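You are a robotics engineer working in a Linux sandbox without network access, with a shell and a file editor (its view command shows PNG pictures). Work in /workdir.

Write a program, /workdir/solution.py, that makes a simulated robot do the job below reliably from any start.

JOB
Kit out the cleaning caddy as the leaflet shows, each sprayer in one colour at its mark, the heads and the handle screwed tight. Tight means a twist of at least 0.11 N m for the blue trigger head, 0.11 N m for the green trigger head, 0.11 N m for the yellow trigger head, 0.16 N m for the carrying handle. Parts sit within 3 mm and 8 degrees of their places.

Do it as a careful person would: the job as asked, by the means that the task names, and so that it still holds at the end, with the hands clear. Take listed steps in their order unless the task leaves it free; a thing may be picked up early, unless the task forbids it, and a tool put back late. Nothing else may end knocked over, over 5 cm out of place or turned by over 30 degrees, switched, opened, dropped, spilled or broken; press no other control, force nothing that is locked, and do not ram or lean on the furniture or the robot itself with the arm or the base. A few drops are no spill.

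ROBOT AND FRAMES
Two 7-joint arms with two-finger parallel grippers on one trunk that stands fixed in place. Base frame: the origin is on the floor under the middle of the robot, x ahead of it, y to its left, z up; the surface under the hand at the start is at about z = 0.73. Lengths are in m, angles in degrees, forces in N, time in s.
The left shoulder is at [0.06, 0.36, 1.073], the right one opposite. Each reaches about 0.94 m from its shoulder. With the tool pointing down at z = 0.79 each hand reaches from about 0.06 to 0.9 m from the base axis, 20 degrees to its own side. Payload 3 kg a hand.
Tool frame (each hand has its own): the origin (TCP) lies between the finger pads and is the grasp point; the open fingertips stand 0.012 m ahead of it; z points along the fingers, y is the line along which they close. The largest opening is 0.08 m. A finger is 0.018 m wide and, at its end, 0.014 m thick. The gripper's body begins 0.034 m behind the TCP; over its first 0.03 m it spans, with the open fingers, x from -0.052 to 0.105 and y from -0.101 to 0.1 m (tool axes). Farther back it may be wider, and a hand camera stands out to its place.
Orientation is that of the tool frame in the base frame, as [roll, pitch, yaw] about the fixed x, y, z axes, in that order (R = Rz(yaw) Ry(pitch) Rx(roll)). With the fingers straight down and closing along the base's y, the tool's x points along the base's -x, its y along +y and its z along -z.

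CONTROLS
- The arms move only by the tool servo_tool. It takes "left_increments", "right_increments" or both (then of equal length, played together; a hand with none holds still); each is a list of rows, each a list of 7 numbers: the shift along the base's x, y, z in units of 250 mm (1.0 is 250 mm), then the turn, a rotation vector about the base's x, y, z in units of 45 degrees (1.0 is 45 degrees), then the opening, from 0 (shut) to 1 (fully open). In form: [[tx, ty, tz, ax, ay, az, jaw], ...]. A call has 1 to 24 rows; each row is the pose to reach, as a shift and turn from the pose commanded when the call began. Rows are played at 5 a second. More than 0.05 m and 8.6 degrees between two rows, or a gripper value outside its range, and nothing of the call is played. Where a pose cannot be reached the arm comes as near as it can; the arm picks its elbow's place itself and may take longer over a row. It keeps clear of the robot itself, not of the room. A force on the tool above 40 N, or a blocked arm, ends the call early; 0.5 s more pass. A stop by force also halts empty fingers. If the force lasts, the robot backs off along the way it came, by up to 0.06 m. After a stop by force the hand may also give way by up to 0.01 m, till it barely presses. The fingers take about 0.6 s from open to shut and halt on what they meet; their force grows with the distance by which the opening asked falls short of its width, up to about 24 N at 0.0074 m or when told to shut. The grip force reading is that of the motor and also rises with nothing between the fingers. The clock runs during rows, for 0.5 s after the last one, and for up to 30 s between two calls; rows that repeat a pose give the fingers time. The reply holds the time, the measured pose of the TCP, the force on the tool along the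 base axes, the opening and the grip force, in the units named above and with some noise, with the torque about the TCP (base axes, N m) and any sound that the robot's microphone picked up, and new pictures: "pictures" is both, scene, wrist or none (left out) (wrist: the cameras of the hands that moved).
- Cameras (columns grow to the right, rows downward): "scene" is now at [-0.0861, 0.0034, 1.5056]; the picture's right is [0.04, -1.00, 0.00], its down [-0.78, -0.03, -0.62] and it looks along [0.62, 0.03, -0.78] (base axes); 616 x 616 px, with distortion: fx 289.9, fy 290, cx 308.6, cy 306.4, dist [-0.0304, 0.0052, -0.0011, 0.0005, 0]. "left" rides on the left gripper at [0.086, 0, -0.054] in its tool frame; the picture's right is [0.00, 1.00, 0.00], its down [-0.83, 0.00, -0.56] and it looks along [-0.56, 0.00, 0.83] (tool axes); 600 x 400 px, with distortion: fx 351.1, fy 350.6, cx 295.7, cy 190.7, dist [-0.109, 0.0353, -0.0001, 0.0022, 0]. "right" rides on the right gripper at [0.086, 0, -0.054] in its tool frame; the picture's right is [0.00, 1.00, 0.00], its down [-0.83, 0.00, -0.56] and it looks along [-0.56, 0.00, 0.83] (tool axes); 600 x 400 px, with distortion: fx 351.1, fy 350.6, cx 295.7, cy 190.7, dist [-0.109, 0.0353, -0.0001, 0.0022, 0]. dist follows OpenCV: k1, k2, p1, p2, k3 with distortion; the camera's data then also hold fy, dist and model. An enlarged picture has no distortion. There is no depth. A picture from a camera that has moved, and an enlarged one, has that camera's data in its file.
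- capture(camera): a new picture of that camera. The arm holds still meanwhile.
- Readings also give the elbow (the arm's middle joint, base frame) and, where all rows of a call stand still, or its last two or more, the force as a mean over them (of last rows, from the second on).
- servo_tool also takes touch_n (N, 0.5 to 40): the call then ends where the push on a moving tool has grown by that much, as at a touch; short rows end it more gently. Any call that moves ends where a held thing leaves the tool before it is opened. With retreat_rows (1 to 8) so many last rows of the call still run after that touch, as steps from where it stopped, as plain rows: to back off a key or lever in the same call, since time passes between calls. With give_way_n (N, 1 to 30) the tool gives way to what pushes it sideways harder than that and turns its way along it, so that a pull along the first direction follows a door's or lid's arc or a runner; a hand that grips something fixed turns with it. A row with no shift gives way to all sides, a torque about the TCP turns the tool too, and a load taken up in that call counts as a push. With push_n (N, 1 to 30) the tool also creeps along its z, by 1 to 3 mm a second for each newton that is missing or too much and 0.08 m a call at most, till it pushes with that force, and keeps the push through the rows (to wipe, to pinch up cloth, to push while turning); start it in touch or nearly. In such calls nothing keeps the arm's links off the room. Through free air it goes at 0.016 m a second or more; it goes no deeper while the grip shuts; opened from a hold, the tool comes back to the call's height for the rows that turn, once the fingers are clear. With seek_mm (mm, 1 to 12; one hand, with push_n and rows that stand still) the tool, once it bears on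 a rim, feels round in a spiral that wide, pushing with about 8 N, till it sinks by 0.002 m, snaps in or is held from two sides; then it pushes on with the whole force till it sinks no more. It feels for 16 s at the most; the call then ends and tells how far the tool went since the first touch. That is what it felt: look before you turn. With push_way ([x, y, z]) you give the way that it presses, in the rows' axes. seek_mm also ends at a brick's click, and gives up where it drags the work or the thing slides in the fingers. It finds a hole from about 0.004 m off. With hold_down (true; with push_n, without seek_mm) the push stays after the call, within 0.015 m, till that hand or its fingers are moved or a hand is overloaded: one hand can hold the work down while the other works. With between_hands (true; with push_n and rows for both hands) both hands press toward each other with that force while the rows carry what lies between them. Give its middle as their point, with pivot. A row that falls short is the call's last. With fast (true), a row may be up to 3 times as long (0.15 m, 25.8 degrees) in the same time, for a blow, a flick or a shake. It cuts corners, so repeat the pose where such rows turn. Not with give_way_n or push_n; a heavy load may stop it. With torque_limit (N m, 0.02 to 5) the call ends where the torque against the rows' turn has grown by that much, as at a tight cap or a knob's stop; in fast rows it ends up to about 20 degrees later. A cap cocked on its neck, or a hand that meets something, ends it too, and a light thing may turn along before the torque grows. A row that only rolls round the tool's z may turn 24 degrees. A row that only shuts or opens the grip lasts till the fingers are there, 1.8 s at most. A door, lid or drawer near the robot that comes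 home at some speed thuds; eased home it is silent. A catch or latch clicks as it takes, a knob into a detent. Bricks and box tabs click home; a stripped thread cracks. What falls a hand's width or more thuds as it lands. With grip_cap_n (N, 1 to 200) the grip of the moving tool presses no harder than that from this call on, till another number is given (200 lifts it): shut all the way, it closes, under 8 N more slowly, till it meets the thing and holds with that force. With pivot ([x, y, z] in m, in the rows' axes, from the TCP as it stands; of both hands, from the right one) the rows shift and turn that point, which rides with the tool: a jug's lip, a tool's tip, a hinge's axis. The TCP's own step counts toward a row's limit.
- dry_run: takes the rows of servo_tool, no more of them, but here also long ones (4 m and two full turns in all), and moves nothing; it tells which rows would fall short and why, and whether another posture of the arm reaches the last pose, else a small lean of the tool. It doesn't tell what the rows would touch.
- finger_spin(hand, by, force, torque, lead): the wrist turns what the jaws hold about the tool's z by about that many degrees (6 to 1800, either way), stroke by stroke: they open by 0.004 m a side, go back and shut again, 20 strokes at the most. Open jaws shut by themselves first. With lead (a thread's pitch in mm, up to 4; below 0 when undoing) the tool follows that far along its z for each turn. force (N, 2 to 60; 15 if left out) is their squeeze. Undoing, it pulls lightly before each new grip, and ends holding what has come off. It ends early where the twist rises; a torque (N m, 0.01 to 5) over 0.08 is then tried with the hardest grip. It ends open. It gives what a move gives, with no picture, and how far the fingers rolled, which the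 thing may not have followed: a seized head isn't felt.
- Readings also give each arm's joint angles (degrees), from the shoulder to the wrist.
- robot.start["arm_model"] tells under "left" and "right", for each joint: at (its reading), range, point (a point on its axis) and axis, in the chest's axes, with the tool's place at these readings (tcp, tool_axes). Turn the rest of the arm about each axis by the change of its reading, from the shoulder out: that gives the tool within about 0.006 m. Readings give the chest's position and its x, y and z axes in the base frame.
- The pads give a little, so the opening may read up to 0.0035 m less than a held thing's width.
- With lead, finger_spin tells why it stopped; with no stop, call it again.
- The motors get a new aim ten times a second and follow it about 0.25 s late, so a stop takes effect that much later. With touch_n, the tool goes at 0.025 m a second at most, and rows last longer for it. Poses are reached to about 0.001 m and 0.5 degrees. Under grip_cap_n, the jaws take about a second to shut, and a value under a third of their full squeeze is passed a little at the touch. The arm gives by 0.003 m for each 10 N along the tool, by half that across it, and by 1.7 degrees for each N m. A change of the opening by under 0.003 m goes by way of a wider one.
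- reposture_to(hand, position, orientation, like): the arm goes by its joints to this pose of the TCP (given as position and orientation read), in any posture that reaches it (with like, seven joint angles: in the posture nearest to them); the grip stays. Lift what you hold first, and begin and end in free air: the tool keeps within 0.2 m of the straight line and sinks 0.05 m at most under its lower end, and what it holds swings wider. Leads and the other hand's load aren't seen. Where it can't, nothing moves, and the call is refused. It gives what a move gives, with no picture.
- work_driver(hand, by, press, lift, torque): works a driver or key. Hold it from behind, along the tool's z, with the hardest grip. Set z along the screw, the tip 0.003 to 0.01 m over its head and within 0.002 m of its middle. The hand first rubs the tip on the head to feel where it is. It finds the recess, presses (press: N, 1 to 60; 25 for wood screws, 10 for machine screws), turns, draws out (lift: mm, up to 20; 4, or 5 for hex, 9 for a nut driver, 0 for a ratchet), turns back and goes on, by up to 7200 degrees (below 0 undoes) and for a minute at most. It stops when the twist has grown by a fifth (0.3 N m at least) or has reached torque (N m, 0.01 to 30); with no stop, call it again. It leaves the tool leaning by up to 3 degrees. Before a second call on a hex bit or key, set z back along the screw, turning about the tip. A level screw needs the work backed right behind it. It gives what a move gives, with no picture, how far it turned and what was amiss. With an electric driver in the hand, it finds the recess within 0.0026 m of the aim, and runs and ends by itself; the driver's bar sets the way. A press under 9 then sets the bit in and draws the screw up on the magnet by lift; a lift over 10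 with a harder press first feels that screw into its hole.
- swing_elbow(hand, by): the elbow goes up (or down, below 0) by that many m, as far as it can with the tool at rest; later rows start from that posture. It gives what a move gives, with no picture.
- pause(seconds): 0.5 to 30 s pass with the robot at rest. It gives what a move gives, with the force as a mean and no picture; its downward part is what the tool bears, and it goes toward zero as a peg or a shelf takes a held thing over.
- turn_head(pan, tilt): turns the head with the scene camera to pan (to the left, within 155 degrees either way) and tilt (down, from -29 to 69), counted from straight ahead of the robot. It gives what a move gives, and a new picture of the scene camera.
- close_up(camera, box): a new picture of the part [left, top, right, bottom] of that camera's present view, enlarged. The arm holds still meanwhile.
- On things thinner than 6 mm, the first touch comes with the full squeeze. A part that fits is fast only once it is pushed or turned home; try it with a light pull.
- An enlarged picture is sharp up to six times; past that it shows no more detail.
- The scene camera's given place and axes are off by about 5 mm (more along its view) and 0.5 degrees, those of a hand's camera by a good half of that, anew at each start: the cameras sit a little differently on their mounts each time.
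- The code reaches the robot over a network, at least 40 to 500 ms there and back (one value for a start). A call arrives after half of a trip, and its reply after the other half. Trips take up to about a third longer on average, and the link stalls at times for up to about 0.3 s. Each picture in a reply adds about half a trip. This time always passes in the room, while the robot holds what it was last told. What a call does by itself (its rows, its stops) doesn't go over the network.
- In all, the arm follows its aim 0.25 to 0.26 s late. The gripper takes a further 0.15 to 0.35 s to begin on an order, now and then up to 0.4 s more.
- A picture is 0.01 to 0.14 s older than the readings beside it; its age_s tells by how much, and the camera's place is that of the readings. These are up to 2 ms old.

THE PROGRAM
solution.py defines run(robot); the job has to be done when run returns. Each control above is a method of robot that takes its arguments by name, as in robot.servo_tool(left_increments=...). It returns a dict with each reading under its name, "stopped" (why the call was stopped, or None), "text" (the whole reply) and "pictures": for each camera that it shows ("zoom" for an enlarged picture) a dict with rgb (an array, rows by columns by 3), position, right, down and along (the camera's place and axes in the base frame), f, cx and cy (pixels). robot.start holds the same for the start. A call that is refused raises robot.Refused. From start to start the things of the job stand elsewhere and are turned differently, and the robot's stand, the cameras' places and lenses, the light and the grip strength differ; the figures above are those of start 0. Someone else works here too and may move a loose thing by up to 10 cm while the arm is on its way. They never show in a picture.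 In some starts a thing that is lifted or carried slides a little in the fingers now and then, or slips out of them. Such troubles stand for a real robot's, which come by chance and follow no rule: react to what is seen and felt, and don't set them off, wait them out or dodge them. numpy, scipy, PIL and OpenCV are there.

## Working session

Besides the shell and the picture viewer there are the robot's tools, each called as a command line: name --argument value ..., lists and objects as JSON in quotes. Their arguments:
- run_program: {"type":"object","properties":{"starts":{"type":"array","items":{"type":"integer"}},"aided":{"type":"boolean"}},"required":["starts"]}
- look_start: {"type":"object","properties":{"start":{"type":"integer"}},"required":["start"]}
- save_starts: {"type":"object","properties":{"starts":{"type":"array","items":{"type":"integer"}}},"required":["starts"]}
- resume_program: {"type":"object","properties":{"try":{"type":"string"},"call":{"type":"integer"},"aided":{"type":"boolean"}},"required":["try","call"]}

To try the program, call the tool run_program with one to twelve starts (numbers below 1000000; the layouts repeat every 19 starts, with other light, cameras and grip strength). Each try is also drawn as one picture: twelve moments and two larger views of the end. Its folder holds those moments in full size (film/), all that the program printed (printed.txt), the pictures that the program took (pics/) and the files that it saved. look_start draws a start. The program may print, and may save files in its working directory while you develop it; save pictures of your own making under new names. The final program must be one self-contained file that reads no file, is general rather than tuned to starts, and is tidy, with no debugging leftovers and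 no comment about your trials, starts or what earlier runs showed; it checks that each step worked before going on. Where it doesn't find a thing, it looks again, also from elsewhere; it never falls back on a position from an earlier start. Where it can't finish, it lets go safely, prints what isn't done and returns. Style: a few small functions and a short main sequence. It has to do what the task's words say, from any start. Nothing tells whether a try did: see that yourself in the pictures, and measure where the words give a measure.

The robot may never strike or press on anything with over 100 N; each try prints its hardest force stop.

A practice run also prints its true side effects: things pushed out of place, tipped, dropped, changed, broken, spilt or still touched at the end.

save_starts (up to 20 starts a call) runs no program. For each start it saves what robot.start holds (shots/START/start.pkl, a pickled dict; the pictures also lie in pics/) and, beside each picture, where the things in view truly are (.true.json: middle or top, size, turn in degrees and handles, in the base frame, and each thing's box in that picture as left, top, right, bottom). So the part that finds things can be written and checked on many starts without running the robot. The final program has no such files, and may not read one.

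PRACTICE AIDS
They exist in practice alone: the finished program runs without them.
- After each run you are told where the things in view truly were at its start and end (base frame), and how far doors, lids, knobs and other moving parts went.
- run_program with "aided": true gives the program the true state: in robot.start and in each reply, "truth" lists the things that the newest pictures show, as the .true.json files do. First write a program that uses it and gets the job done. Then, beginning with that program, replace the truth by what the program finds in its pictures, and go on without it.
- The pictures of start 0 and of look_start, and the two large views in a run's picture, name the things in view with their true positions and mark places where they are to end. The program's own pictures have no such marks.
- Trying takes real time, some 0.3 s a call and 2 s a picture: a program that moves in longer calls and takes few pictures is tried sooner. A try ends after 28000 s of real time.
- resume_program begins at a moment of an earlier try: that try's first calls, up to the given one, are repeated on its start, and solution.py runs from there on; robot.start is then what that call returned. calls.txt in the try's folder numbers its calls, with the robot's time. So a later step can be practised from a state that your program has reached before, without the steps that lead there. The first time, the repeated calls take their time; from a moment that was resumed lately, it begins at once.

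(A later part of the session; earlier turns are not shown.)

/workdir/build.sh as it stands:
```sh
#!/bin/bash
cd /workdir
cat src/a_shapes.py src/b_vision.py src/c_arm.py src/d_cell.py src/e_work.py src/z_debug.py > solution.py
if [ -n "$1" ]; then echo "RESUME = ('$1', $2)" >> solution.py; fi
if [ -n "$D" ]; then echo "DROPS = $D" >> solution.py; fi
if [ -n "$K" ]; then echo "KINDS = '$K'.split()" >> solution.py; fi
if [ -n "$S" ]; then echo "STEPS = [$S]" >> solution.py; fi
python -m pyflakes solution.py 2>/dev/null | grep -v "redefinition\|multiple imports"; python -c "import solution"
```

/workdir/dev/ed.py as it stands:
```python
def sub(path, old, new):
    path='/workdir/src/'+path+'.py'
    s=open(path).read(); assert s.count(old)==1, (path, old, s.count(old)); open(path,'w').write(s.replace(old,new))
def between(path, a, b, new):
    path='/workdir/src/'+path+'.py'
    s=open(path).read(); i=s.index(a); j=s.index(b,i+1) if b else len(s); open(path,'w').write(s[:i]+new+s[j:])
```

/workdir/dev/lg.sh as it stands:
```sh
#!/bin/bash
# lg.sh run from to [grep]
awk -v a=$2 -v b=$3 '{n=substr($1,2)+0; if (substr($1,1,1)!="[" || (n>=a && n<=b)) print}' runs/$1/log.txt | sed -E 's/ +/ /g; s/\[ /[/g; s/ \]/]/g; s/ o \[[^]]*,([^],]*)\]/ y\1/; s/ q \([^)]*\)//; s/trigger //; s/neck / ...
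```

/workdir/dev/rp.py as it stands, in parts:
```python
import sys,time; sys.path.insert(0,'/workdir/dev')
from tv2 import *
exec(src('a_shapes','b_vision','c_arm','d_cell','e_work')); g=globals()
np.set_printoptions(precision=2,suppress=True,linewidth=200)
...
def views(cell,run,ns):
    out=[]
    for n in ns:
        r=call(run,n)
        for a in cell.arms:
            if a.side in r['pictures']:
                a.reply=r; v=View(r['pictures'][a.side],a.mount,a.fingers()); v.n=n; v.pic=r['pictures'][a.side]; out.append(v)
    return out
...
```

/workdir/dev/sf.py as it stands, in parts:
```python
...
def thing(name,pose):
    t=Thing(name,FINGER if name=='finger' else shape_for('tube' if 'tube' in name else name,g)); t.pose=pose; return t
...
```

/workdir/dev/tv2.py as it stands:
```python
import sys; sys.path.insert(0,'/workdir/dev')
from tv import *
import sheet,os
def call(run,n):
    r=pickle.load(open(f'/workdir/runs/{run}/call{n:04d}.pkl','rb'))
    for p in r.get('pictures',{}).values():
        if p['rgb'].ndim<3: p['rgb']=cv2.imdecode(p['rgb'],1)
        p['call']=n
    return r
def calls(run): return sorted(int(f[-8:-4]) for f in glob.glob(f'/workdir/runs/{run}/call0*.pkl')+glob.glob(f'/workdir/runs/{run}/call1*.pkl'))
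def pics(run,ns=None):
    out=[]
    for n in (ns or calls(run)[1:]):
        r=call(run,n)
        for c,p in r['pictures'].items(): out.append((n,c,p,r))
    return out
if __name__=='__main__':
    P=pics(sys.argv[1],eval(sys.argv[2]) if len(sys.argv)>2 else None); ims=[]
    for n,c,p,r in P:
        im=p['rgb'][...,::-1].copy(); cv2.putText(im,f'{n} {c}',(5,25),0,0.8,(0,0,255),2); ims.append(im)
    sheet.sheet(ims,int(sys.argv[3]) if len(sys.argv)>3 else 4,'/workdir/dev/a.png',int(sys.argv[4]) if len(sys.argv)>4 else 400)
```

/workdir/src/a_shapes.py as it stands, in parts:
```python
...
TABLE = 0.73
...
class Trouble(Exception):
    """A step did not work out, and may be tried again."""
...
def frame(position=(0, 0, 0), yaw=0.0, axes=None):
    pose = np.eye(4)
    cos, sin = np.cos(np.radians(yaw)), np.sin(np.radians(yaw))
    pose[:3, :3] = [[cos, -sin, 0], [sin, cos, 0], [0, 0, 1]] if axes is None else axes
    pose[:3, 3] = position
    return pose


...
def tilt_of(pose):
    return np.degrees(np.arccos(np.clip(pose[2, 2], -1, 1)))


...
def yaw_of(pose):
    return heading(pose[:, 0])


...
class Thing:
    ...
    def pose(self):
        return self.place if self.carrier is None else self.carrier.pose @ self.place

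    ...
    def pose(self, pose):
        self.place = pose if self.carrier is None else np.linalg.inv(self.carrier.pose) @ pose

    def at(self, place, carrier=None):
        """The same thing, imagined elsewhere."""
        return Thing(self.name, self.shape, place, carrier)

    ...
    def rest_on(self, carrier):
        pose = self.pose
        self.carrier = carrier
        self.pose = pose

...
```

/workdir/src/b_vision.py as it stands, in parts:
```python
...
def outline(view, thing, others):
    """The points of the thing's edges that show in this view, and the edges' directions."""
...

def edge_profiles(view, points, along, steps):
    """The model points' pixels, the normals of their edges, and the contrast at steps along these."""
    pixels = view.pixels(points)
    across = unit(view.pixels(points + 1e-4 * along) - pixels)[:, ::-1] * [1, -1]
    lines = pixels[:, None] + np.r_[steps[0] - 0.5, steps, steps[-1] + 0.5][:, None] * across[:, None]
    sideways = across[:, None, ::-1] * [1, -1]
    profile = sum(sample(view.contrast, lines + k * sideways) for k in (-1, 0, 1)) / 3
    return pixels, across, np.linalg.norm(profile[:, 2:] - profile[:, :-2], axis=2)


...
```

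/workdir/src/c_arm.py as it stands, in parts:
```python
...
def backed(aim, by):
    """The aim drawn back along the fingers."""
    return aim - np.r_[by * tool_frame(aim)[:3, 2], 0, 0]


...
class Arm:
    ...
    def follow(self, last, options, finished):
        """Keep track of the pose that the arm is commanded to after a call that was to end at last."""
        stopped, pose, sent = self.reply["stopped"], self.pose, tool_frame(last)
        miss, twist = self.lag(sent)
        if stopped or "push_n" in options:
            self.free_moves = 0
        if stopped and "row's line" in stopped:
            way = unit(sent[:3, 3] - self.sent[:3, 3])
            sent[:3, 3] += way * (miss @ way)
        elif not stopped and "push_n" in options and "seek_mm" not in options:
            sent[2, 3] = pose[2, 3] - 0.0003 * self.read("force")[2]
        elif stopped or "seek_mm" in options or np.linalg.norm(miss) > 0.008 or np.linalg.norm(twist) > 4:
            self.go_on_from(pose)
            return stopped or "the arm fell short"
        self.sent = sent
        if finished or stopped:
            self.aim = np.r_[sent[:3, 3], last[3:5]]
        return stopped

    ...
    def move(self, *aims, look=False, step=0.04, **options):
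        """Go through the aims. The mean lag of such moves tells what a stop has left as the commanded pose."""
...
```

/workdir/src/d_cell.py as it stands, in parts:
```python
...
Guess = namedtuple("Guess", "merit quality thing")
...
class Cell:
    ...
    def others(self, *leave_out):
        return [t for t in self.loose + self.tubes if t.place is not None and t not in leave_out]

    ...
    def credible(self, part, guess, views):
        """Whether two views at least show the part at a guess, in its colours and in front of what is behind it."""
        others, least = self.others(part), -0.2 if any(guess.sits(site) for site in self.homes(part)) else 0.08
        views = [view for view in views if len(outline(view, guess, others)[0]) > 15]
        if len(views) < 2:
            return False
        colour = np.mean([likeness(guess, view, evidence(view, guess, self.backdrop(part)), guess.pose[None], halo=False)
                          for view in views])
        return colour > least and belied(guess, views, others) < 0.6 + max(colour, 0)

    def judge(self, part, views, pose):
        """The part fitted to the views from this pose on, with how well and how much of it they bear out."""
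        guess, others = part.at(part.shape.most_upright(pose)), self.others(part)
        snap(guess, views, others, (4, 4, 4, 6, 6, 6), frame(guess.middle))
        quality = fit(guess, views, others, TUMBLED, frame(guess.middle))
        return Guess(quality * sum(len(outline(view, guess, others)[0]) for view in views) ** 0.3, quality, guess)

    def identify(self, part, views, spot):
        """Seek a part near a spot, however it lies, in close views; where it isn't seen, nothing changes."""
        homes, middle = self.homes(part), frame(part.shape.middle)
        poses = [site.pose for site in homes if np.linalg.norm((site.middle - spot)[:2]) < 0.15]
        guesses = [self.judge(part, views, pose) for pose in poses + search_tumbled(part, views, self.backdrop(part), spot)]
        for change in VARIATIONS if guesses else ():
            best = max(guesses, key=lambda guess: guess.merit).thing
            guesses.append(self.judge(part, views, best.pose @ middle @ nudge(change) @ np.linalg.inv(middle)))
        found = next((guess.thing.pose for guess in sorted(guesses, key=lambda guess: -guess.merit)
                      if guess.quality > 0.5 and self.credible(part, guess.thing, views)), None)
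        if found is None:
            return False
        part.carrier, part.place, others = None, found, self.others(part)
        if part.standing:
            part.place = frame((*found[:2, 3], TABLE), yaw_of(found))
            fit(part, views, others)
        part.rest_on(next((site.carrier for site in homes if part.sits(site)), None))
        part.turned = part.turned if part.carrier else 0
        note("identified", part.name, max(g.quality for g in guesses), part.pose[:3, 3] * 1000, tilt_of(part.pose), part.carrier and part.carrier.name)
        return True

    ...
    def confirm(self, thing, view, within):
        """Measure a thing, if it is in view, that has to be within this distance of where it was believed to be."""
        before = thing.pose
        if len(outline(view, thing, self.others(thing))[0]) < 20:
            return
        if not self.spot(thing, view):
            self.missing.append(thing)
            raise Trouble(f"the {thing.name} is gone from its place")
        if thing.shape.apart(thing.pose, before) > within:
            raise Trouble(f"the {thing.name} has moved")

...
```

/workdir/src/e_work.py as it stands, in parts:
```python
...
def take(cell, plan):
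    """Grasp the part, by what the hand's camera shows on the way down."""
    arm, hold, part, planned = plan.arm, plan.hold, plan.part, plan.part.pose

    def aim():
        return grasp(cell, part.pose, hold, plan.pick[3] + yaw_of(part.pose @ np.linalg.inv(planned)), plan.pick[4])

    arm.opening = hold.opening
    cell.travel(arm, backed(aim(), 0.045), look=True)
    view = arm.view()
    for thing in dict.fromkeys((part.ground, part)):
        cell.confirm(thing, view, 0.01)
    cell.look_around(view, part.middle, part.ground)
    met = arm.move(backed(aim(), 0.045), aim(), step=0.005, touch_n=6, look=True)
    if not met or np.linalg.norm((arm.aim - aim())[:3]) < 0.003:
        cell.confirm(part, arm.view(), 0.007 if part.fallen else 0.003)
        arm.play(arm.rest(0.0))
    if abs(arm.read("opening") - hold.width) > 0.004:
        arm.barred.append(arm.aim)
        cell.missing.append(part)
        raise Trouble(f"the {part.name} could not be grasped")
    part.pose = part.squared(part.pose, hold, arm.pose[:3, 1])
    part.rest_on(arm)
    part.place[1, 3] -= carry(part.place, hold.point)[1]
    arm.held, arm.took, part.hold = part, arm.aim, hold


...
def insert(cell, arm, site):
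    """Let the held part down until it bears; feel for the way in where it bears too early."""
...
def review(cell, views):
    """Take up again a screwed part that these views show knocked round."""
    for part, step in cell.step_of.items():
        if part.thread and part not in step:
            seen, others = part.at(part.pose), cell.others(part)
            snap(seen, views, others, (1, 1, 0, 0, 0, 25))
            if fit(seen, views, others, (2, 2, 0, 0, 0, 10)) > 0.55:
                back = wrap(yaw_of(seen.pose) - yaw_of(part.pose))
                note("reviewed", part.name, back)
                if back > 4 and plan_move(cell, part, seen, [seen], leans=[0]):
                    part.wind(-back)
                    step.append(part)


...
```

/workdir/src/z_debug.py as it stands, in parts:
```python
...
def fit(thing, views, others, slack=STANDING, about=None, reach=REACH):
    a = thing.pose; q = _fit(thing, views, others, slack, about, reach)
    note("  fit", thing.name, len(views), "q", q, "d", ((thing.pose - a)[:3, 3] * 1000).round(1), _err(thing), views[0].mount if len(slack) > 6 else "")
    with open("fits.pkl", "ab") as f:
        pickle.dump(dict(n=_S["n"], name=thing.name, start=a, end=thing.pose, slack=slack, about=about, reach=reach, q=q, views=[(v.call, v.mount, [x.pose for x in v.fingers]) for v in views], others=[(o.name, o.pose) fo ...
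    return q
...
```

```bash
cd /workdir; cat > dev/e1.py <<'EOF'
import sys; sys.path.insert(0,'/workdir/dev')
from ed import *
sub('e_work','''            if fit(seen, views, others, (2, 2, 0, 0, 0, 10)) > 0.55:
''','''            if fit(seen, views, others, (2, 2, 0, 0, 0, 10)) > 0.55 and showing(seen, views, others) > 200:
''')
sub('b_vision','''def edge_profiles(''','''def showing(thing, views, others):
    """How many points of the thing's edges show in these views."""
    return sum(len(outline(view, thing, others)[0]) for view in views)


def edge_profiles(''')
sub('d_cell','''Guess(quality * sum(len(outline(view, guess, others)[0]) for view in views) ** 0.3, quality, guess)''','''Guess(quality * showing(guess, views, others) ** 0.3, quality, guess)''')
sub('d_cell','''if len(outline(view, guess, others)[0]) > 15]''','''if showing(guess, [view], others) > 15]''')
sub('d_cell','''if len(outline(view, thing, self.others(thing))[0]) < 20:''','''if showing(thing, [view], self.others(thing)) < 20:''')
sub('c_arm','''        elif not stopped and "push_n" in options and "seek_mm" not in options:
''','''        elif not stopped and "push_n" in options and "seek_mm" not in options and np.linalg.norm(twist) < 4:
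''')
sub('e_work','''    met = arm.move(backed(aim(), 0.045), aim(), step=0.005, touch_n=6, look=True)
''','''    arm.barred.append(aim())  # unless it works out
    met = arm.move(backed(aim(), 0.045), aim(), step=0.005, touch_n=6, look=True)
''')
sub('e_work','''        arm.barred.append(arm.aim)
        cell.missing.append(part)
        raise Trouble(f"the {part.name} could not be grasped")
''','''        cell.missing.append(part)
        raise Trouble(f"the {part.name} could not be grasped")
    arm.barred.pop()
''')
between('d_cell','''        found = next((guess.thing.pose''','''        part.rest_on(next((site.carrier''','''        found = next((guess for guess in sorted(guesses, key=lambda guess: -guess.merit)
                      if guess.quality > 0.5 and self.credible(part, guess.thing, views)), None)
        if found is None:
            return False
        part.carrier, part.place = None, found.thing.pose
        if tilt_of(part.pose) < 20 and abs(part.pose[2, 3] - TABLE) < 0.006:
            upright = part.at(frame((*part.pose[:2, 3], TABLE), yaw_of(part.pose)))
            if fit(upright, views, self.others(part)) > found.quality - 0.15 or part.standing:
                part.place = upright.pose
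''')
EOF
python dev/e1.py; ./build.sh; cat dev/id.sh; ls dev; cat dev/rp.py | head -60
```

```text
export OMP_NUM_THREADS=1; cd /workdir
(timeout 570 python dev/t_id.py 0/2 $1 > /tmp/a.txt 2>&1 & timeout 570 python dev/t_id.py 1/2 $1 > /tmp/b.txt 2>&1; wait)
cat /tmp/a.txt /tmp/b.txt | grep -c "^ok"; cat /tmp/a.txt /tmp/b.txt | grep -v "^ok" | sort | tail -30
a.png
a1.png
a2.png
a3.png
a4.png
b.png
ba.py
both.sh
calL0.npy
case_021_start104_81.pkl
case_021_start105_72.pkl
case_021_start108_101.pkl
case_021_start108_39.pkl
case_021_start111_31.pkl
cls.py
e1.py
e2.py
e3.py
e4.py
e5.py
e6.py
e7.py
ed.py
extra.pkl
extra1.pkl
extra2.pkl
fk.py
id.sh
lg.sh
lib0.py
lib1.py
m0.png
m1.png
m1.py
m2.png
m2.py
mode_collect.py
mode_orbit.py
mont.py
mv.py
o1.txt
o2.txt
o3.txt
orb.py
plan.sh
r1.py
r2.py
r3.py
r4.py
r5.py
refine.py
replay.py
rp.py
sf.py
sheet.py
t1.py
t_br.py
t_br2.py
t_cal.py
t_case.py
t_false.py
t_find.py
t_fp.py
t_gauge.py
t_id.py
t_inhand.py
t_lag.py
t_npts.py
t_npts2.py
t_p2.py
t_plan.py
t_pum.py
t_rest.py
t_s.py
t_search.py
t_survey.py
t_tab.py
t_tab2.py
t_v.py
top.py
tr.py
tv.py
tv2.py
vis0.py
x.py
import sys,time; sys.path.insert(0,'/workdir/dev')
from tv2 import *
exec(src('a_shapes','b_vision','c_arm','d_cell','e_work')); g=globals()
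np.set_printoptions(precision=2,suppress=True,linewidth=200)
def note(*a): pass
class Fake:
    def __init__(s,st): s.start=st
def load(run,n):
    cell=Cell(Fake(pickle.load(open(f'/workdir/runs/{run}/call0000.pkl','rb'))))
    f=[f for f in sorted(glob.glob(f'/workdir/runs/{run}/state*.pkl')) if int(f[-8:-4])<=n][-1]
    st=pickle.load(open(f,'rb')); by={t.name:t for t in cell.loose+cell.tubes}; by[None]=None
    for a in cell.arms: vars(a).update(st['arms'][a.side]); by[a.side]=a; a.reply=call(run,int(f[-8:-4]))
    for name,d in st['things'].items(): vars(by[name]).update({**d,'carrier':by[d['carrier']]})
    for t in cell.loose+cell.tubes:
        if t.carrier in cell.arms: t.rest_on(None)
    for s in cell.steps: s[:]=[p for p in s if p.name in st['todo']]
    cell.table.place=st.get('table',frame((*cell.leaflet.pose[:2,3]-(0.195,0),TABLE)))
    cell.by=by; return cell
def views(cell,run,ns):
    out=[]
    for n in ns:
        r=call(run,n)
        for a in cell.arms:
            if a.side in r['pictures']:
                a.reply=r; v=View(r['pictures'][a.side],a.mount,a.fingers()); v.n=n; v.pic=r['pictures'][a.side]; out.append(v)
    return out
def crop(v,ts,others,w,pad=25):
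    px=v.pixels(carry(ts[0].pose,ts[0].shape.corners)); lo=px.min(0)-pad; hi=px.max(0)+pad; c=(lo+hi)/2; h=max((hi-lo).max(),20); s=w/h; o=c-h/2
    im=cv2.warpAffine(v.pic['rgb'][...,::-1],np.array([[s,0,-o[0]*s],[0,s,-o[1]*s]]),(w,w),flags=cv2.INTER_CUBIC)
    for t in ts:
        pts,_=outline(v,t,others)
        for u in v.pixels(pts): cv2.circle(im,tuple(((u-o)*s).round().astype(int)),1,(255,0,255),-1)
    return im
def show(ims,cols,w): sheet.sheet(ims,cols,'/workdir/dev/a.png',w)
```

```bash
cd /workdir; ./build.sh; tail -3 solution.py; df -h . | tail -1; du -sh runs; free -m | head -2
```

```text
    return _travel(self, arm, goal, *first, look=look)
Cell.travel = _travel2
KINDS = ["bottle", "ring", "tube", "head", "handle", "brush", "pumice", "funnel"]
/dev/vda        252G  7.6G   74G  10% /
6.1G	runs
               total        used        free      shared  buff/cache   available
Mem:            3984         420        2878          13         939        3564
```

run_program --starts '[500,501,502,503,504,505,506,507,508,509]'

```text
start 500: the program ran to its end; ended at 719 s after 240 calls; force stops 0; side effects: none; picture: runs/032_start500/film.png
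truly, at the start (base frame, m): cleaning caddy middle [0.478, -0.104, 0.751], turned -5.0 degrees; blue-banded bottle middle [0.668, 0.304, 0.782], turned -145.0 degrees; blue neck ring middle [0.52, 0.375, 0.734], turned 118.0 degrees; dip tube middle [0.574, 0.254, 0.797], turned -103.0 degrees; green-banded bottle middle [0.34, 0.106, 0.782], turned -166.0 degrees; green neck ring middle [0.341, 0.185, 0.734], turned -131.0 degrees; dip tube middle [0.563, 0.206, 0.797], turned -103.0 degrees; yellow-banded bottle middle [0.462, 0.081, 0.782], turned 96.0 degrees; yellow neck ring middle [0.315, 0.315, 0.734], turned 101.0 degrees; dip tube middle [0.552, 0.157, 0.797], turned -103.0 degrees; pumice block middle [0.684, -0.388, 0.748], turned 70.0 degrees; round scrubbing brush middle [0.547, -0.308, 0.76], turned 141.0 degrees; small orange funnel middle [0.473, -0.477, 0.759], turned 133.0 degrees; blue trigger head middle [0.34, -0.362, 0.756], turned 14.0 degrees; green trigger head middle [0.372, -0.517, 0.756], turned -76.0 degrees; yellow trigger head middle [0.336, -0.291, 0.756], turned 10.0 degrees
truly, at the end (base frame, m): cleaning caddy middle [0.478, -0.105, 0.751], turned -6.0 degrees; blue-banded bottle middle [0.382, -0.055, 0.79], turned 171.0 degrees; blue neck ring middle [0.381, -0.055, 0.82], turned 112.0 degrees; green-banded bottle middle [0.481, -0.065, 0.79], turned 171.0 degrees; green neck ring middle [0.482, -0.065, 0.82], turned -140.0 degrees; dip tube middle [0.482, -0.065, 0.803], turned -98.0 degrees; yellow-banded bottle middle [0.581, -0.075, 0.79], turned 82.0 degrees; yellow neck ring middle [0.581, -0.074, 0.82], turned 96.0 degrees; dip tube middle [0.382, -0.056, 0.803], turned -114.0 degrees; pumice block middle [0.374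, -0.135, 0.756], turned 174.0 degrees; round scrubbing brush middle [0.584, -0.154, 0.768], turned 151.0 degrees; small orange funnel middle [0.523, -0.156, 0.789], turned 126.0 degrees; blue trigger head middle [0.373, -0.054, 0.854], turned -6.0 degrees; green trigger head middle [0.473, -0.064, 0.854], turned -7.0 degrees; yellow trigger head middle [0.572, -0.074, 0.854], turned -5.0 degrees; carrying handle middle [0.475, -0.13, 0.838], turned 176.0 degrees

start 501: the program ran to its end; ended at 730 s after 239 calls; force stops 0; side effects: none; picture: runs/032_start501/film.png
truly, at the start (base frame, m): cleaning caddy middle [0.393, -0.003, 0.751], turned 2.0 degrees; blue-banded bottle middle [0.259, 0.426, 0.782], turned -87.0 degrees; blue neck ring middle [0.426, 0.468, 0.734], turned 20.0 degrees; dip tube middle [0.531, 0.406, 0.797], turned -93.0 degrees; green-banded bottle middle [0.638, 0.304, 0.782], turned -171.0 degrees; green neck ring middle [0.51, 0.18, 0.734], turned -6.0 degrees; dip tube middle [0.528, 0.356, 0.797], turned -93.0 degrees; yellow-banded bottle middle [0.313, 0.21, 0.782], turned 158.0 degrees; yellow neck ring middle [0.361, 0.375, 0.734], turned 65.0 degrees; dip tube middle [0.526, 0.306, 0.797], turned -93.0 degrees; pumice block middle [0.614, 0.014, 0.748], turned 152.0 degrees; round scrubbing brush middle [0.519, -0.398, 0.76], turned -46.0 degrees; small orange funnel middle [0.641, -0.262, 0.759], turned 173.0 degrees; blue trigger head middle [0.41, -0.243, 0.756], turned 180.0 degrees; green trigger head middle [0.326, -0.323, 0.756], turned 36.0 degrees; yellow trigger head middle [0.306, -0.211, 0.756], turned -56.0 degrees
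truly, at the end (base frame, m): cleaning caddy middle [0.393, -0.002, 0.751], turned 1.0 degrees; blue-banded bottle middle [0.292, 0.036, 0.79], turned -92.0 degrees; blue neck ring middle [0.292, 0.036, 0.82], turned 29.0 degrees; green-banded bottle middle [0.392, 0.038, 0.79], turned 180.0 degrees; green neck ring middle [0.392, 0.038, 0.82], turned -9.0 degrees; dip tube middle [0.392, 0.038, 0.803], turned -90.0 degrees; yellow-banded bottle middle [0.492, 0.039, 0.79], turned 178.0 degrees; dip tube middle [0.293, 0.036, 0.803], turned -107.0 degrees; pumice block middle [0.294, -0.043, 0.756], turned -179.0 degrees; round scrubbing brush middle [0.504, -0.041, 0.768], turned -29.0 degrees; small orange funnel middle [0.444, -0.048, 0.789], turned -129.0 degrees; blue trigger head middle [0.283, 0.036, 0.854], turned 1.0 degrees; green trigger head middle [0.384, 0.037, 0.854], turned 2.0 degrees; yellow trigger head middle [0.483, 0.039, 0.854], turned 0.0 degrees; carrying handle middle [0.393, -0.027, 0.838], turned -178.0 degrees; tube rack middle [0.528, 0.356, 0.783], turned -93.0 degrees

start 502: the program ran to its end; ended at 752 s after 244 calls; force stops 0; side effects: none; picture: runs/032_start502/film.png
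truly, at the start (base frame, m): cleaning caddy middle [0.442, 0.089, 0.751], turned -95.0 degrees; blue-banded bottle middle [0.433, 0.612, 0.782], turned -110.0 degrees; blue neck ring middle [0.352, 0.559, 0.734], turned 111.0 degrees; dip tube middle [0.537, 0.423, 0.797], turned -86.0 degrees; green-banded bottle middle [0.63, 0.338, 0.782], turned 114.0 degrees; green neck ring middle [0.453, 0.443, 0.734], turned -177.0 degrees; dip tube middle [0.541, 0.373, 0.797], turned -86.0 degrees; yellow-banded bottle middle [0.391, 0.297, 0.782], turned -174.0 degrees; yellow neck ring middle [0.303, 0.336, 0.734], turned 62.0 degrees; dip tube middle [0.544, 0.323, 0.797], turned -86.0 degrees; pumice block middle [0.497, -0.25, 0.748], turned 5.0 degrees; round scrubbing brush middle [0.419, -0.4, 0.76], turned -130.0 degrees; small orange funnel middle [0.312, -0.146, 0.759], turned 138.0 degrees; blue trigger head middle [0.445, -0.14, 0.756], turned 76.0 degrees; green trigger head middle [0.438, -0.321, 0.756], turned 8.0 degrees; yellow trigger head middle [0.294, -0.042, 0.756], turned -177.0 degrees
truly, at the end (base frame, m): cleaning caddy middle [0.443, 0.091, 0.751], turned -96.0 degrees; blue-banded bottle middle [0.493, 0.186, 0.79], turned -98.0 degrees; blue neck ring middle [0.493, 0.186, 0.82], turned 100.0 degrees; dip tube middle [0.474, -0.012, 0.803], turned -84.0 degrees; green-banded bottle middle [0.483, 0.087, 0.79], turned 82.0 degrees; green neck ring middle [0.484, 0.086, 0.82], turned 173.0 degrees; dip tube middle [0.484, 0.087, 0.803], turned -81.0 degrees; yellow-banded bottle middle [0.473, -0.013, 0.79], turned 172.0 degrees; yellow neck ring middle [0.473, -0.012, 0.82], turned 56.0 degrees; pumice block middle [0.413, 0.194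, 0.756], turned 84.0 degrees; round scrubbing brush middle [0.393, -0.013, 0.768], turned -163.0 degrees; small orange funnel middle [0.392, 0.045, 0.789], turned 179.0 degrees; blue trigger head middle [0.494, 0.195, 0.854], turned -95.0 degrees; green trigger head middle [0.484, 0.096, 0.854], turned -95.0 degrees; yellow trigger head middle [0.474, -0.004, 0.854], turned -97.0 degrees; carrying handle middle [0.418, 0.093, 0.838], turned -95.0 degrees

start 503: the program ran to its end; ended at 685 s after 229 calls; force stops 0; side effects: none; picture: runs/032_start503/film.png
truly, at the start (base frame, m): cleaning caddy middle [0.563, 0.003, 0.751], turned -87.0 degrees; blue-banded bottle middle [0.476, 0.221, 0.782], turned 144.0 degrees; blue neck ring middle [0.453, 0.369, 0.734], turned 7.0 degrees; dip tube middle [0.588, 0.396, 0.797], turned -60.0 degrees; green-banded bottle middle [0.368, 0.271, 0.782], turned -62.0 degrees; green neck ring middle [0.43, 0.07, 0.734], turned 22.0 degrees; dip tube middle [0.613, 0.353, 0.797], turned -60.0 degrees; yellow-banded bottle middle [0.699, 0.031, 0.782], turned 76.0 degrees; yellow neck ring middle [0.38, -0.023, 0.734], turned 44.0 degrees; dip tube middle [0.638, 0.309, 0.797], turned -60.0 degrees; pumice block middle [0.795, -0.415, 0.748], turned 32.0 degrees; round scrubbing brush middle [0.517, -0.319, 0.76], turned 163.0 degrees; small orange funnel middle [0.405, -0.103, 0.759], turned -79.0 degrees; blue trigger head middle [0.437, -0.226, 0.756], turned -70.0 degrees; green trigger head middle [0.401, -0.414, 0.756], turned 158.0 degrees; yellow trigger head middle [0.355, -0.33, 0.756], turned 86.0 degrees
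truly, at the end (base frame, m): cleaning caddy middle [0.563, 0.003, 0.751], turned -87.0 degrees; blue-banded bottle middle [0.598, 0.105, 0.79], turned 90.0 degrees; blue neck ring middle [0.598, 0.104, 0.82], turned 5.0 degrees; dip tube middle [0.607, -0.096, 0.803], turned -60.0 degrees; green-banded bottle middle [0.603, 0.005, 0.79], turned -90.0 degrees; green neck ring middle [0.603, 0.004, 0.82], turned 21.0 degrees; dip tube middle [0.603, 0.004, 0.803], turned -61.0 degrees; yellow-banded bottle middle [0.607, -0.095, 0.79], turned 90.0 degrees; yellow neck ring middle [0.607, -0.096, 0.82], turned 48.0 degrees; dip tube middle [0.598, 0.104, 0.803], turned -60.0 degrees; pumice block middle [0.518, 0.101, 0.756], turned 93.0 degrees; round scrubbing brush middle [0.529, -0.108, 0.769], turned 149.0 degrees; small orange funnel middle [0.518, -0.049, 0.789], turned -91.0 degrees; blue trigger head middle [0.598, 0.113, 0.854], turned -87.0 degrees; green trigger head middle [0.603, 0.013, 0.854], turned -88.0 degrees; yellow trigger head middle [0.607, -0.086, 0.854], turned -88.0 degrees

start 504: the program ran to its end; ended at 677 s after 224 calls; force stops 0; side effects: none; picture: runs/032_start504/film.png
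truly, at the start (base frame, m): cleaning caddy middle [0.589, -0.071, 0.751], turned 8.0 degrees; blue-banded bottle middle [0.608, 0.083, 0.782], turned 82.0 degrees; blue neck ring middle [0.597, 0.451, 0.734], turned -128.0 degrees; dip tube middle [0.767, 0.215, 0.797], turned -118.0 degrees; green-banded bottle middle [0.89, 0.275, 0.782], turned -110.0 degrees; green neck ring middle [0.512, 0.115, 0.734], turned 146.0 degrees; dip tube middle [0.744, 0.171, 0.797], turned -118.0 degrees; yellow-banded bottle middle [0.708, 0.311, 0.782], turned 95.0 degrees; yellow neck ring middle [0.485, 0.198, 0.734], turned 54.0 degrees; dip tube middle [0.721, 0.126, 0.797], turned -118.0 degrees; pumice block middle [0.685, -0.348, 0.748], turned 1.0 degrees; round scrubbing brush middle [0.472, -0.448, 0.76], turned 170.0 degrees; small orange funnel middle [0.677, -0.223, 0.759], turned -113.0 degrees; blue trigger head middle [0.484, -0.338, 0.756], turned -17.0 degrees; green trigger head middle [0.685, -0.5, 0.756], turned 24.0 degrees; yellow trigger head middle [0.555, -0.26, 0.756], turned -34.0 degrees
truly, at the end (base frame, m): cleaning caddy middle [0.594, -0.072, 0.751], turned 9.0 degrees; blue-banded bottle middle [0.489, -0.048, 0.79], turned 98.0 degrees; blue neck ring middle [0.489, -0.048, 0.82], turned -137.0 degrees; dip tube middle [0.687, -0.017, 0.803], turned -115.0 degrees; green-banded bottle middle [0.588, -0.033, 0.79], turned -173.0 degrees; green neck ring middle [0.588, -0.032, 0.82], turned 148.0 degrees; dip tube middle [0.588, -0.033, 0.803], turned -113.0 degrees; yellow-banded bottle middle [0.686, -0.017, 0.79], turned 97.0 degrees; yellow neck ring middle [0.687, -0.017, 0.82], turned 59.0 degrees; dip tube middle [0.489, -0.048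, 0.803], turned -113.0 degrees; pumice block middle [0.501, -0.128, 0.756], turned 9.0 degrees; round scrubbing brush middle [0.709, -0.094, 0.768], turned -124.0 degrees; small orange funnel middle [0.65, -0.111, 0.789], turned -91.0 degrees; blue trigger head middle [0.48, -0.05, 0.854], turned 11.0 degrees; green trigger head middle [0.579, -0.034, 0.854], turned 11.0 degrees; yellow trigger head middle [0.678, -0.018, 0.854], turned 9.0 degrees
Setback: the yellow trigger head has moved.

start 505: the program ran to its end; ended at 735 s after 233 calls; force stops 0; side effects: none; picture: runs/032_start505/film.png
truly, at the start (base frame, m): cleaning caddy middle [0.471, -0.085, 0.751], turned 30.0 degrees; blue-banded bottle middle [0.561, 0.181, 0.782], turned 2.0 degrees; blue neck ring middle [0.351, 0.306, 0.734], turned -85.0 degrees; dip tube middle [0.48, 0.244, 0.797], turned -91.0 degrees; green-banded bottle middle [0.261, 0.171, 0.782], turned 92.0 degrees; green neck ring middle [0.32, 0.125, 0.734], turned -87.0 degrees; dip tube middle [0.479, 0.194, 0.797], turned -91.0 degrees; yellow-banded bottle middle [0.587, 0.275, 0.782], turned -28.0 degrees; yellow neck ring middle [0.259, 0.107, 0.734], turned 151.0 degrees; dip tube middle [0.479, 0.144, 0.797], turned -91.0 degrees; pumice block middle [0.638, -0.448, 0.748], turned 11.0 degrees; round scrubbing brush middle [0.434, -0.274, 0.76], turned 89.0 degrees; small orange funnel middle [0.42, -0.452, 0.759], turned 94.0 degrees; blue trigger head middle [0.332, -0.365, 0.756], turned 159.0 degrees; green trigger head middle [0.286, -0.468, 0.756], turned -8.0 degrees; yellow trigger head middle [0.239, -0.159, 0.756], turned -93.0 degrees
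truly, at the end (base frame, m): cleaning caddy middle [0.47, -0.086, 0.751], turned 29.0 degrees; blue-banded bottle middle [0.363, -0.101, 0.79], turned 27.0 degrees; blue neck ring middle [0.363, -0.101, 0.82], turned -77.0 degrees; dip tube middle [0.537, -0.002, 0.803], turned -94.0 degrees; green-banded bottle middle [0.45, -0.052, 0.79], turned 116.0 degrees; green neck ring middle [0.45, -0.052, 0.82], turned -90.0 degrees; dip tube middle [0.45, -0.052, 0.803], turned -96.0 degrees; yellow-banded bottle middle [0.537, -0.003, 0.79], turned -63.0 degrees; yellow neck ring middle [0.538, -0.003, 0.82], turned 149.0 degrees; dip tube middle [0.364, -0.101, 0.803], turned -98.0 degrees; pumice block middle [0.403, -0.17, 0.756], turned 30.0 degrees; round scrubbing brush middle [0.584, -0.067, 0.768], turned 133.0 degrees; small orange funnel middle [0.537, -0.103, 0.789], turned 111.0 degrees; blue trigger head middle [0.356, -0.105, 0.854], turned 28.0 degrees; green trigger head middle [0.443, -0.056, 0.854], turned 28.0 degrees; yellow trigger head middle [0.53, -0.007, 0.854], turned 30.0 degrees

start 506: the program ran to its end; ended at 889 s after 261 calls; force stops 0; side effects: none; picture: runs/032_start506/film.png
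truly, at the start (base frame, m): cleaning caddy middle [0.645, -0.006, 0.751], turned 25.0 degrees; blue-banded bottle middle [0.478, 0.211, 0.782], turned 18.0 degrees; blue neck ring middle [0.43, 0.069, 0.734], turned 108.0 degrees; dip tube middle [0.676, 0.293, 0.797], turned -98.0 degrees; green-banded bottle middle [0.505, 0.328, 0.782], turned 160.0 degrees; green neck ring middle [0.514, 0.471, 0.734], turned 39.0 degrees; dip tube middle [0.669, 0.244, 0.797], turned -98.0 degrees; yellow-banded bottle middle [0.767, 0.304, 0.782], turned 131.0 degrees; yellow neck ring middle [0.418, 0.325, 0.734], turned -178.0 degrees; dip tube middle [0.662, 0.194, 0.797], turned -98.0 degrees; pumice block middle [0.589, -0.312, 0.748], turned -109.0 degrees; round scrubbing brush middle [0.564, -0.408, 0.76], turned 82.0 degrees; small orange funnel middle [0.515, -0.272, 0.759], turned 19.0 degrees; blue trigger head middle [0.398, -0.273, 0.756], turned -24.0 degrees; green trigger head middle [0.439, -0.386, 0.756], turned -23.0 degrees; yellow trigger head middle [0.48, -0.18, 0.756], turned 10.0 degrees
truly, at the end (base frame, m): cleaning caddy middle [0.644, -0.008, 0.751], turned 25.0 degrees; blue-banded bottle middle [0.536, -0.013, 0.79], turned 22.0 degrees; blue neck ring middle [0.536, -0.013, 0.82], turned 101.0 degrees; dip tube middle [0.718, 0.07, 0.803], turned -98.0 degrees; green-banded bottle middle [0.627, 0.029, 0.79], turned 112.0 degrees; green neck ring middle [0.627, 0.029, 0.82], turned 34.0 degrees; yellow-banded bottle middle [0.718, 0.071, 0.79], turned 112.0 degrees; yellow neck ring middle [0.718, 0.071, 0.82], turned -175.0 degrees; pumice block middle [0.57, -0.085, 0.756], turned -156.0 degrees; round scrubbing brush middle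 [0.76, 0.003, 0.768], turned 115.0 degrees; small orange funnel middle [0.709, -0.029, 0.789], turned 13.0 degrees; blue trigger head middle [0.528, -0.017, 0.854], turned 23.0 degrees; green trigger head middle [0.619, 0.025, 0.854], turned 24.0 degrees; yellow trigger head middle [0.71, 0.067, 0.854], turned 24.0 degrees; carrying handle middle [0.654, -0.03, 0.838], turned 26.0 degrees
Setback: stopped in row 9 (left hand): the held thing left the tool; the commanded pose is now the measured one.
Setback: the brush has slid too far in the fingers.

start 507: the program ran to its end; ended at 923 s after 280 calls; force stops 0; side effects: none; picture: runs/032_start507/film.png
truly, at the start (base frame, m): cleaning caddy middle [0.45, -0.05, 0.751], turned -90.0 degrees; blue-banded bottle middle [0.264, 0.015, 0.782], turned 2.0 degrees; blue neck ring middle [0.332, -0.002, 0.734], turned -148.0 degrees; dip tube middle [0.595, 0.265, 0.797], turned -96.0 degrees; green-banded bottle middle [0.458, 0.162, 0.782], turned 125.0 degrees; green neck ring middle [0.261, -0.077, 0.734], turned 63.0 degrees; dip tube middle [0.59, 0.215, 0.797], turned -96.0 degrees; yellow-banded bottle middle [0.598, -0.019, 0.782], turned -176.0 degrees; yellow neck ring middle [0.314, 0.09, 0.734], turned 56.0 degrees; dip tube middle [0.585, 0.166, 0.797], turned -96.0 degrees; pumice block middle [0.58, -0.158, 0.748], turned 175.0 degrees; round scrubbing brush middle [0.331, -0.535, 0.76], turned -72.0 degrees; small orange funnel middle [0.631, -0.251, 0.759], turned -162.0 degrees; blue trigger head middle [0.514, -0.409, 0.756], turned 51.0 degrees; green trigger head middle [0.279, -0.316, 0.756], turned -122.0 degrees; yellow trigger head middle [0.426, -0.273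, 0.756], turned 113.0 degrees
truly, at the end (base frame, m): cleaning caddy middle [0.455, -0.055, 0.751], turned -89.0 degrees; blue-banded bottle middle [0.493, 0.046, 0.79], turned -92.0 degrees; blue neck ring middle [0.493, 0.046, 0.82], turned -148.0 degrees; dip tube middle [0.495, -0.154, 0.803], turned -92.0 degrees; green-banded bottle middle [0.494, -0.054, 0.79], turned 88.0 degrees; green neck ring middle [0.495, -0.055, 0.82], turned 58.0 degrees; dip tube middle [0.495, -0.054, 0.803], turned -93.0 degrees; yellow-banded bottle middle [0.496, -0.154, 0.79], turned 178.0 degrees; yellow neck ring middle [0.495, -0.155, 0.82], turned 27.0 degrees; dip tube middle [0.493, 0.045, 0.803], turned -90.0 degrees; pumice block middle [0.414, 0.046, 0.756], turned -89.0 degrees; round scrubbing brush middle [0.415, -0.165, 0.768], turned -117.0 degrees; small orange funnel middle [0.407, -0.106, 0.789], turned 138.0 degrees; blue trigger head middle [0.493, 0.054, 0.854], turned -90.0 degrees; green trigger head middle [0.495, -0.046, 0.854], turned -90.0 degrees; yellow trigger head middle [0.496, -0.146, 0.854], turned -90.0 degrees
Setback: stopped in row 8 (left hand): the held thing left the tool; the commanded pose is now the measured one.

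start 508: the program ran to its end; ended at 849 s after 250 calls; force stops 0; side effects: none; picture: runs/032_start508/film.png
truly, at the start (base frame, m): cleaning caddy middle [0.532, -0.072, 0.751], turned -89.0 degrees; blue-banded bottle middle [0.329, 0.278, 0.782], turned 8.0 degrees; blue neck ring middle [0.38, -0.037, 0.734], turned 153.0 degrees; dip tube middle [0.58, 0.289, 0.797], turned -95.0 degrees; green-banded bottle middle [0.387, 0.413, 0.782], turned 109.0 degrees; green neck ring middle [0.666, 0.01, 0.734], turned 38.0 degrees; dip tube middle [0.576, 0.239, 0.797], turned -95.0 degrees; yellow-banded bottle middle [0.729, 0.385, 0.782], turned 26.0 degrees; yellow neck ring middle [0.343, 0.094, 0.734], turned 114.0 degrees; dip tube middle [0.572, 0.189, 0.797], turned -95.0 degrees; pumice block middle [0.7, -0.267, 0.748], turned 169.0 degrees; round scrubbing brush middle [0.496, -0.502, 0.76], turned 163.0 degrees; small orange funnel middle [0.674, -0.346, 0.759], turned -85.0 degrees; blue trigger head middle [0.445, -0.383, 0.756], turned -48.0 degrees; green trigger head middle [0.333, -0.493, 0.756], turned 121.0 degrees; yellow trigger head middle [0.435, -0.286, 0.756], turned -162.0 degrees
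truly, at the end (base frame, m): cleaning caddy middle [0.532, -0.071, 0.751], turned -90.0 degrees; blue-banded bottle middle [0.571, 0.029, 0.79], turned -3.0 degrees; blue neck ring middle [0.571, 0.03, 0.82], turned 148.0 degrees; dip tube middle [0.572, -0.17, 0.803], turned -93.0 degrees; green-banded bottle middle [0.572, -0.071, 0.79], turned 87.0 degrees; green neck ring middle [0.572, -0.07, 0.82], turned 34.0 degrees; dip tube middle [0.572, -0.07, 0.803], turned -93.0 degrees; yellow-banded bottle middle [0.572, -0.171, 0.79], turned -2.0 degrees; yellow neck ring middle [0.572, -0.17, 0.82], turned 113.0 degrees; dip tube middle [0.571, 0.029, 0.803], turned -93.0 degrees; pumice block middle [0.492, 0.028, 0.756], turned -90.0 degrees; round scrubbing brush middle [0.493, -0.18, 0.768], turned 162.0 degrees; small orange funnel middle [0.485, -0.121, 0.789], turned -170.0 degrees; blue trigger head middle [0.571, 0.038, 0.854], turned -92.0 degrees; green trigger head middle [0.572, -0.062, 0.854], turned -91.0 degrees; yellow trigger head middle [0.572, -0.162, 0.854], turned -91.0 degrees
Setback: the brush has moved.

start 509: the program ran to its end; ended at 730 s after 229 calls; force stops 0; side effects: none; picture: runs/032_start509/film.png
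truly, at the start (base frame, m): cleaning caddy middle [0.467, -0.018, 0.751], turned -160.0 degrees; blue-banded bottle middle [0.543, 0.167, 0.782], turned 74.0 degrees; blue neck ring middle [0.403, 0.323, 0.734], turned 180.0 degrees; dip tube middle [0.54, 0.35, 0.797], turned -90.0 degrees; green-banded bottle middle [0.368, 0.526, 0.782], turned 105.0 degrees; green neck ring middle [0.341, 0.2, 0.734], turned -41.0 degrees; dip tube middle [0.54, 0.3, 0.797], turned -90.0 degrees; yellow-banded bottle middle [0.416, 0.234, 0.782], turned -133.0 degrees; yellow neck ring middle [0.679, 0.237, 0.734], turned -59.0 degrees; dip tube middle [0.54, 0.25, 0.797], turned -90.0 degrees; pumice block middle [0.481, -0.33, 0.748], turned -156.0 degrees; round scrubbing brush middle [0.49, -0.207, 0.76], turned -129.0 degrees; small orange funnel middle [0.66, -0.387, 0.759], turned -7.0 degrees; blue trigger head middle [0.303, -0.332, 0.756], turned 50.0 degrees; green trigger head middle [0.432, -0.42, 0.756], turned -30.0 degrees; yellow trigger head middle [0.371, -0.217, 0.756], turned 100.0 degrees
truly, at the end (base frame, m): cleaning caddy middle [0.464, -0.02, 0.751], turned -160.0 degrees; blue-banded bottle middle [0.572, -0.022, 0.79], turned 18.0 degrees; blue neck ring middle [0.572, -0.022, 0.82], turned -178.0 degrees; green-banded bottle middle [0.478, -0.057, 0.79], turned 108.0 degrees; green neck ring middle [0.478, -0.058, 0.82], turned -40.0 degrees; yellow-banded bottle middle [0.385, -0.092, 0.79], turned -162.0 degrees; yellow neck ring middle [0.384, -0.092, 0.82], turned -67.0 degrees; pumice block middle [0.544, 0.052, 0.756], turned -159.0 degrees; round scrubbing brush middle [0.348, -0.021, 0.768], turned -155.0 degrees; small orange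 funnel middle [0.401, 0.007, 0.789], turned -14.0 degrees; blue trigger head middle [0.58, -0.019, 0.854], turned -161.0 degrees; green trigger head middle [0.487, -0.054, 0.854], turned -161.0 degrees; yellow trigger head middle [0.393, -0.089, 0.854], turned -159.0 degrees; carrying handle middle [0.456, 0.004, 0.838], turned -158.0 degrees; tube rack middle [0.54, 0.3, 0.783], turned -90.0 degrees
```

```bash
cd /workdir; ls runs/032_start503 | grep -v "^call\|^state"; ls runs/032_start503/film; for s in 500 501 502 503 504 505 506 507 508 509; do echo $s $(W=300 bash dev/lg.sh 032_start$s 0 9999 "tightened" | sed -E 's/.*tightened ([a-z]+)( head)? ([0-9.]+) .* ([0-9.-]+) ([0-9.-]+)\)/\1 \3 \4 \5;/'); done
```

```text
film
film.png
fits.pkl
log.txt
pics
printed.txt
solution.py
00_0s.png
01_26s.png
02_75s.png
03_119s.png
04_151s.png
05_193s.png
06_230s.png
07_294s.png
08_365s.png
09_451s.png
10_561s.png
11_685s.png
500 blue 737.38 0.24 0.32; green 737.73 0.26 0.32; yellow 736.56 0.20 0.27; handle 1437.48 0.29 0.28;
501 green 737.13 0.23 0.27; yellow 737.24 0.23 0.32; blue 736.15 0.21 0.25; handle 1438.08 0.25 0.28;
502 green 140.59 0.02 0.00; green 325.18 0.01 0.01; green 509.78 0.05 0.01; green 694.06 0.01 0.00; green 752.66 0.20 0.31; yellow 737.86 0.21 0.32; blue 736.53 0.23 0.28; handle 1438.29 0.31 0.29;
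503 blue 736.16 0.22 0.28; green 737.24 0.23 0.32; yellow 737.35 0.22 0.33; handle 1436.63 0.23 0.26;
504 blue 735.57 0.16 0.25; green 735.51 0.21 0.21; yellow 736.64 0.24 0.35; handle 1438.96 0.25 0.27;
505 yellow 734.80 0.23 0.24; green 737.02 0.16 0.36; blue 738.61 0.27 0.33; handle 1438.67 0.27 0.30;
506 blue 738.15 0.22 0.37; green 736.64 0.23 0.29; yellow 736.83 0.21 0.30; handle 1438.16 0.26 0.26;
507 yellow 737.52 0.20 0.37; green 737.57 0.21 0.36; blue 737.58 0.19 0.37; handle 1437.55 0.23 0.31;
508 blue 737.94 0.25 0.38; green 737.13 0.22 0.31; yellow 737.02 0.22 0.29; handle 1438.46 0.29 0.32;
509 green 738.52 0.25 0.36; yellow 736.86 0.17 0.26; blue 738.32 0.26 0.34; handle 1437.37 0.32 0.25;
```

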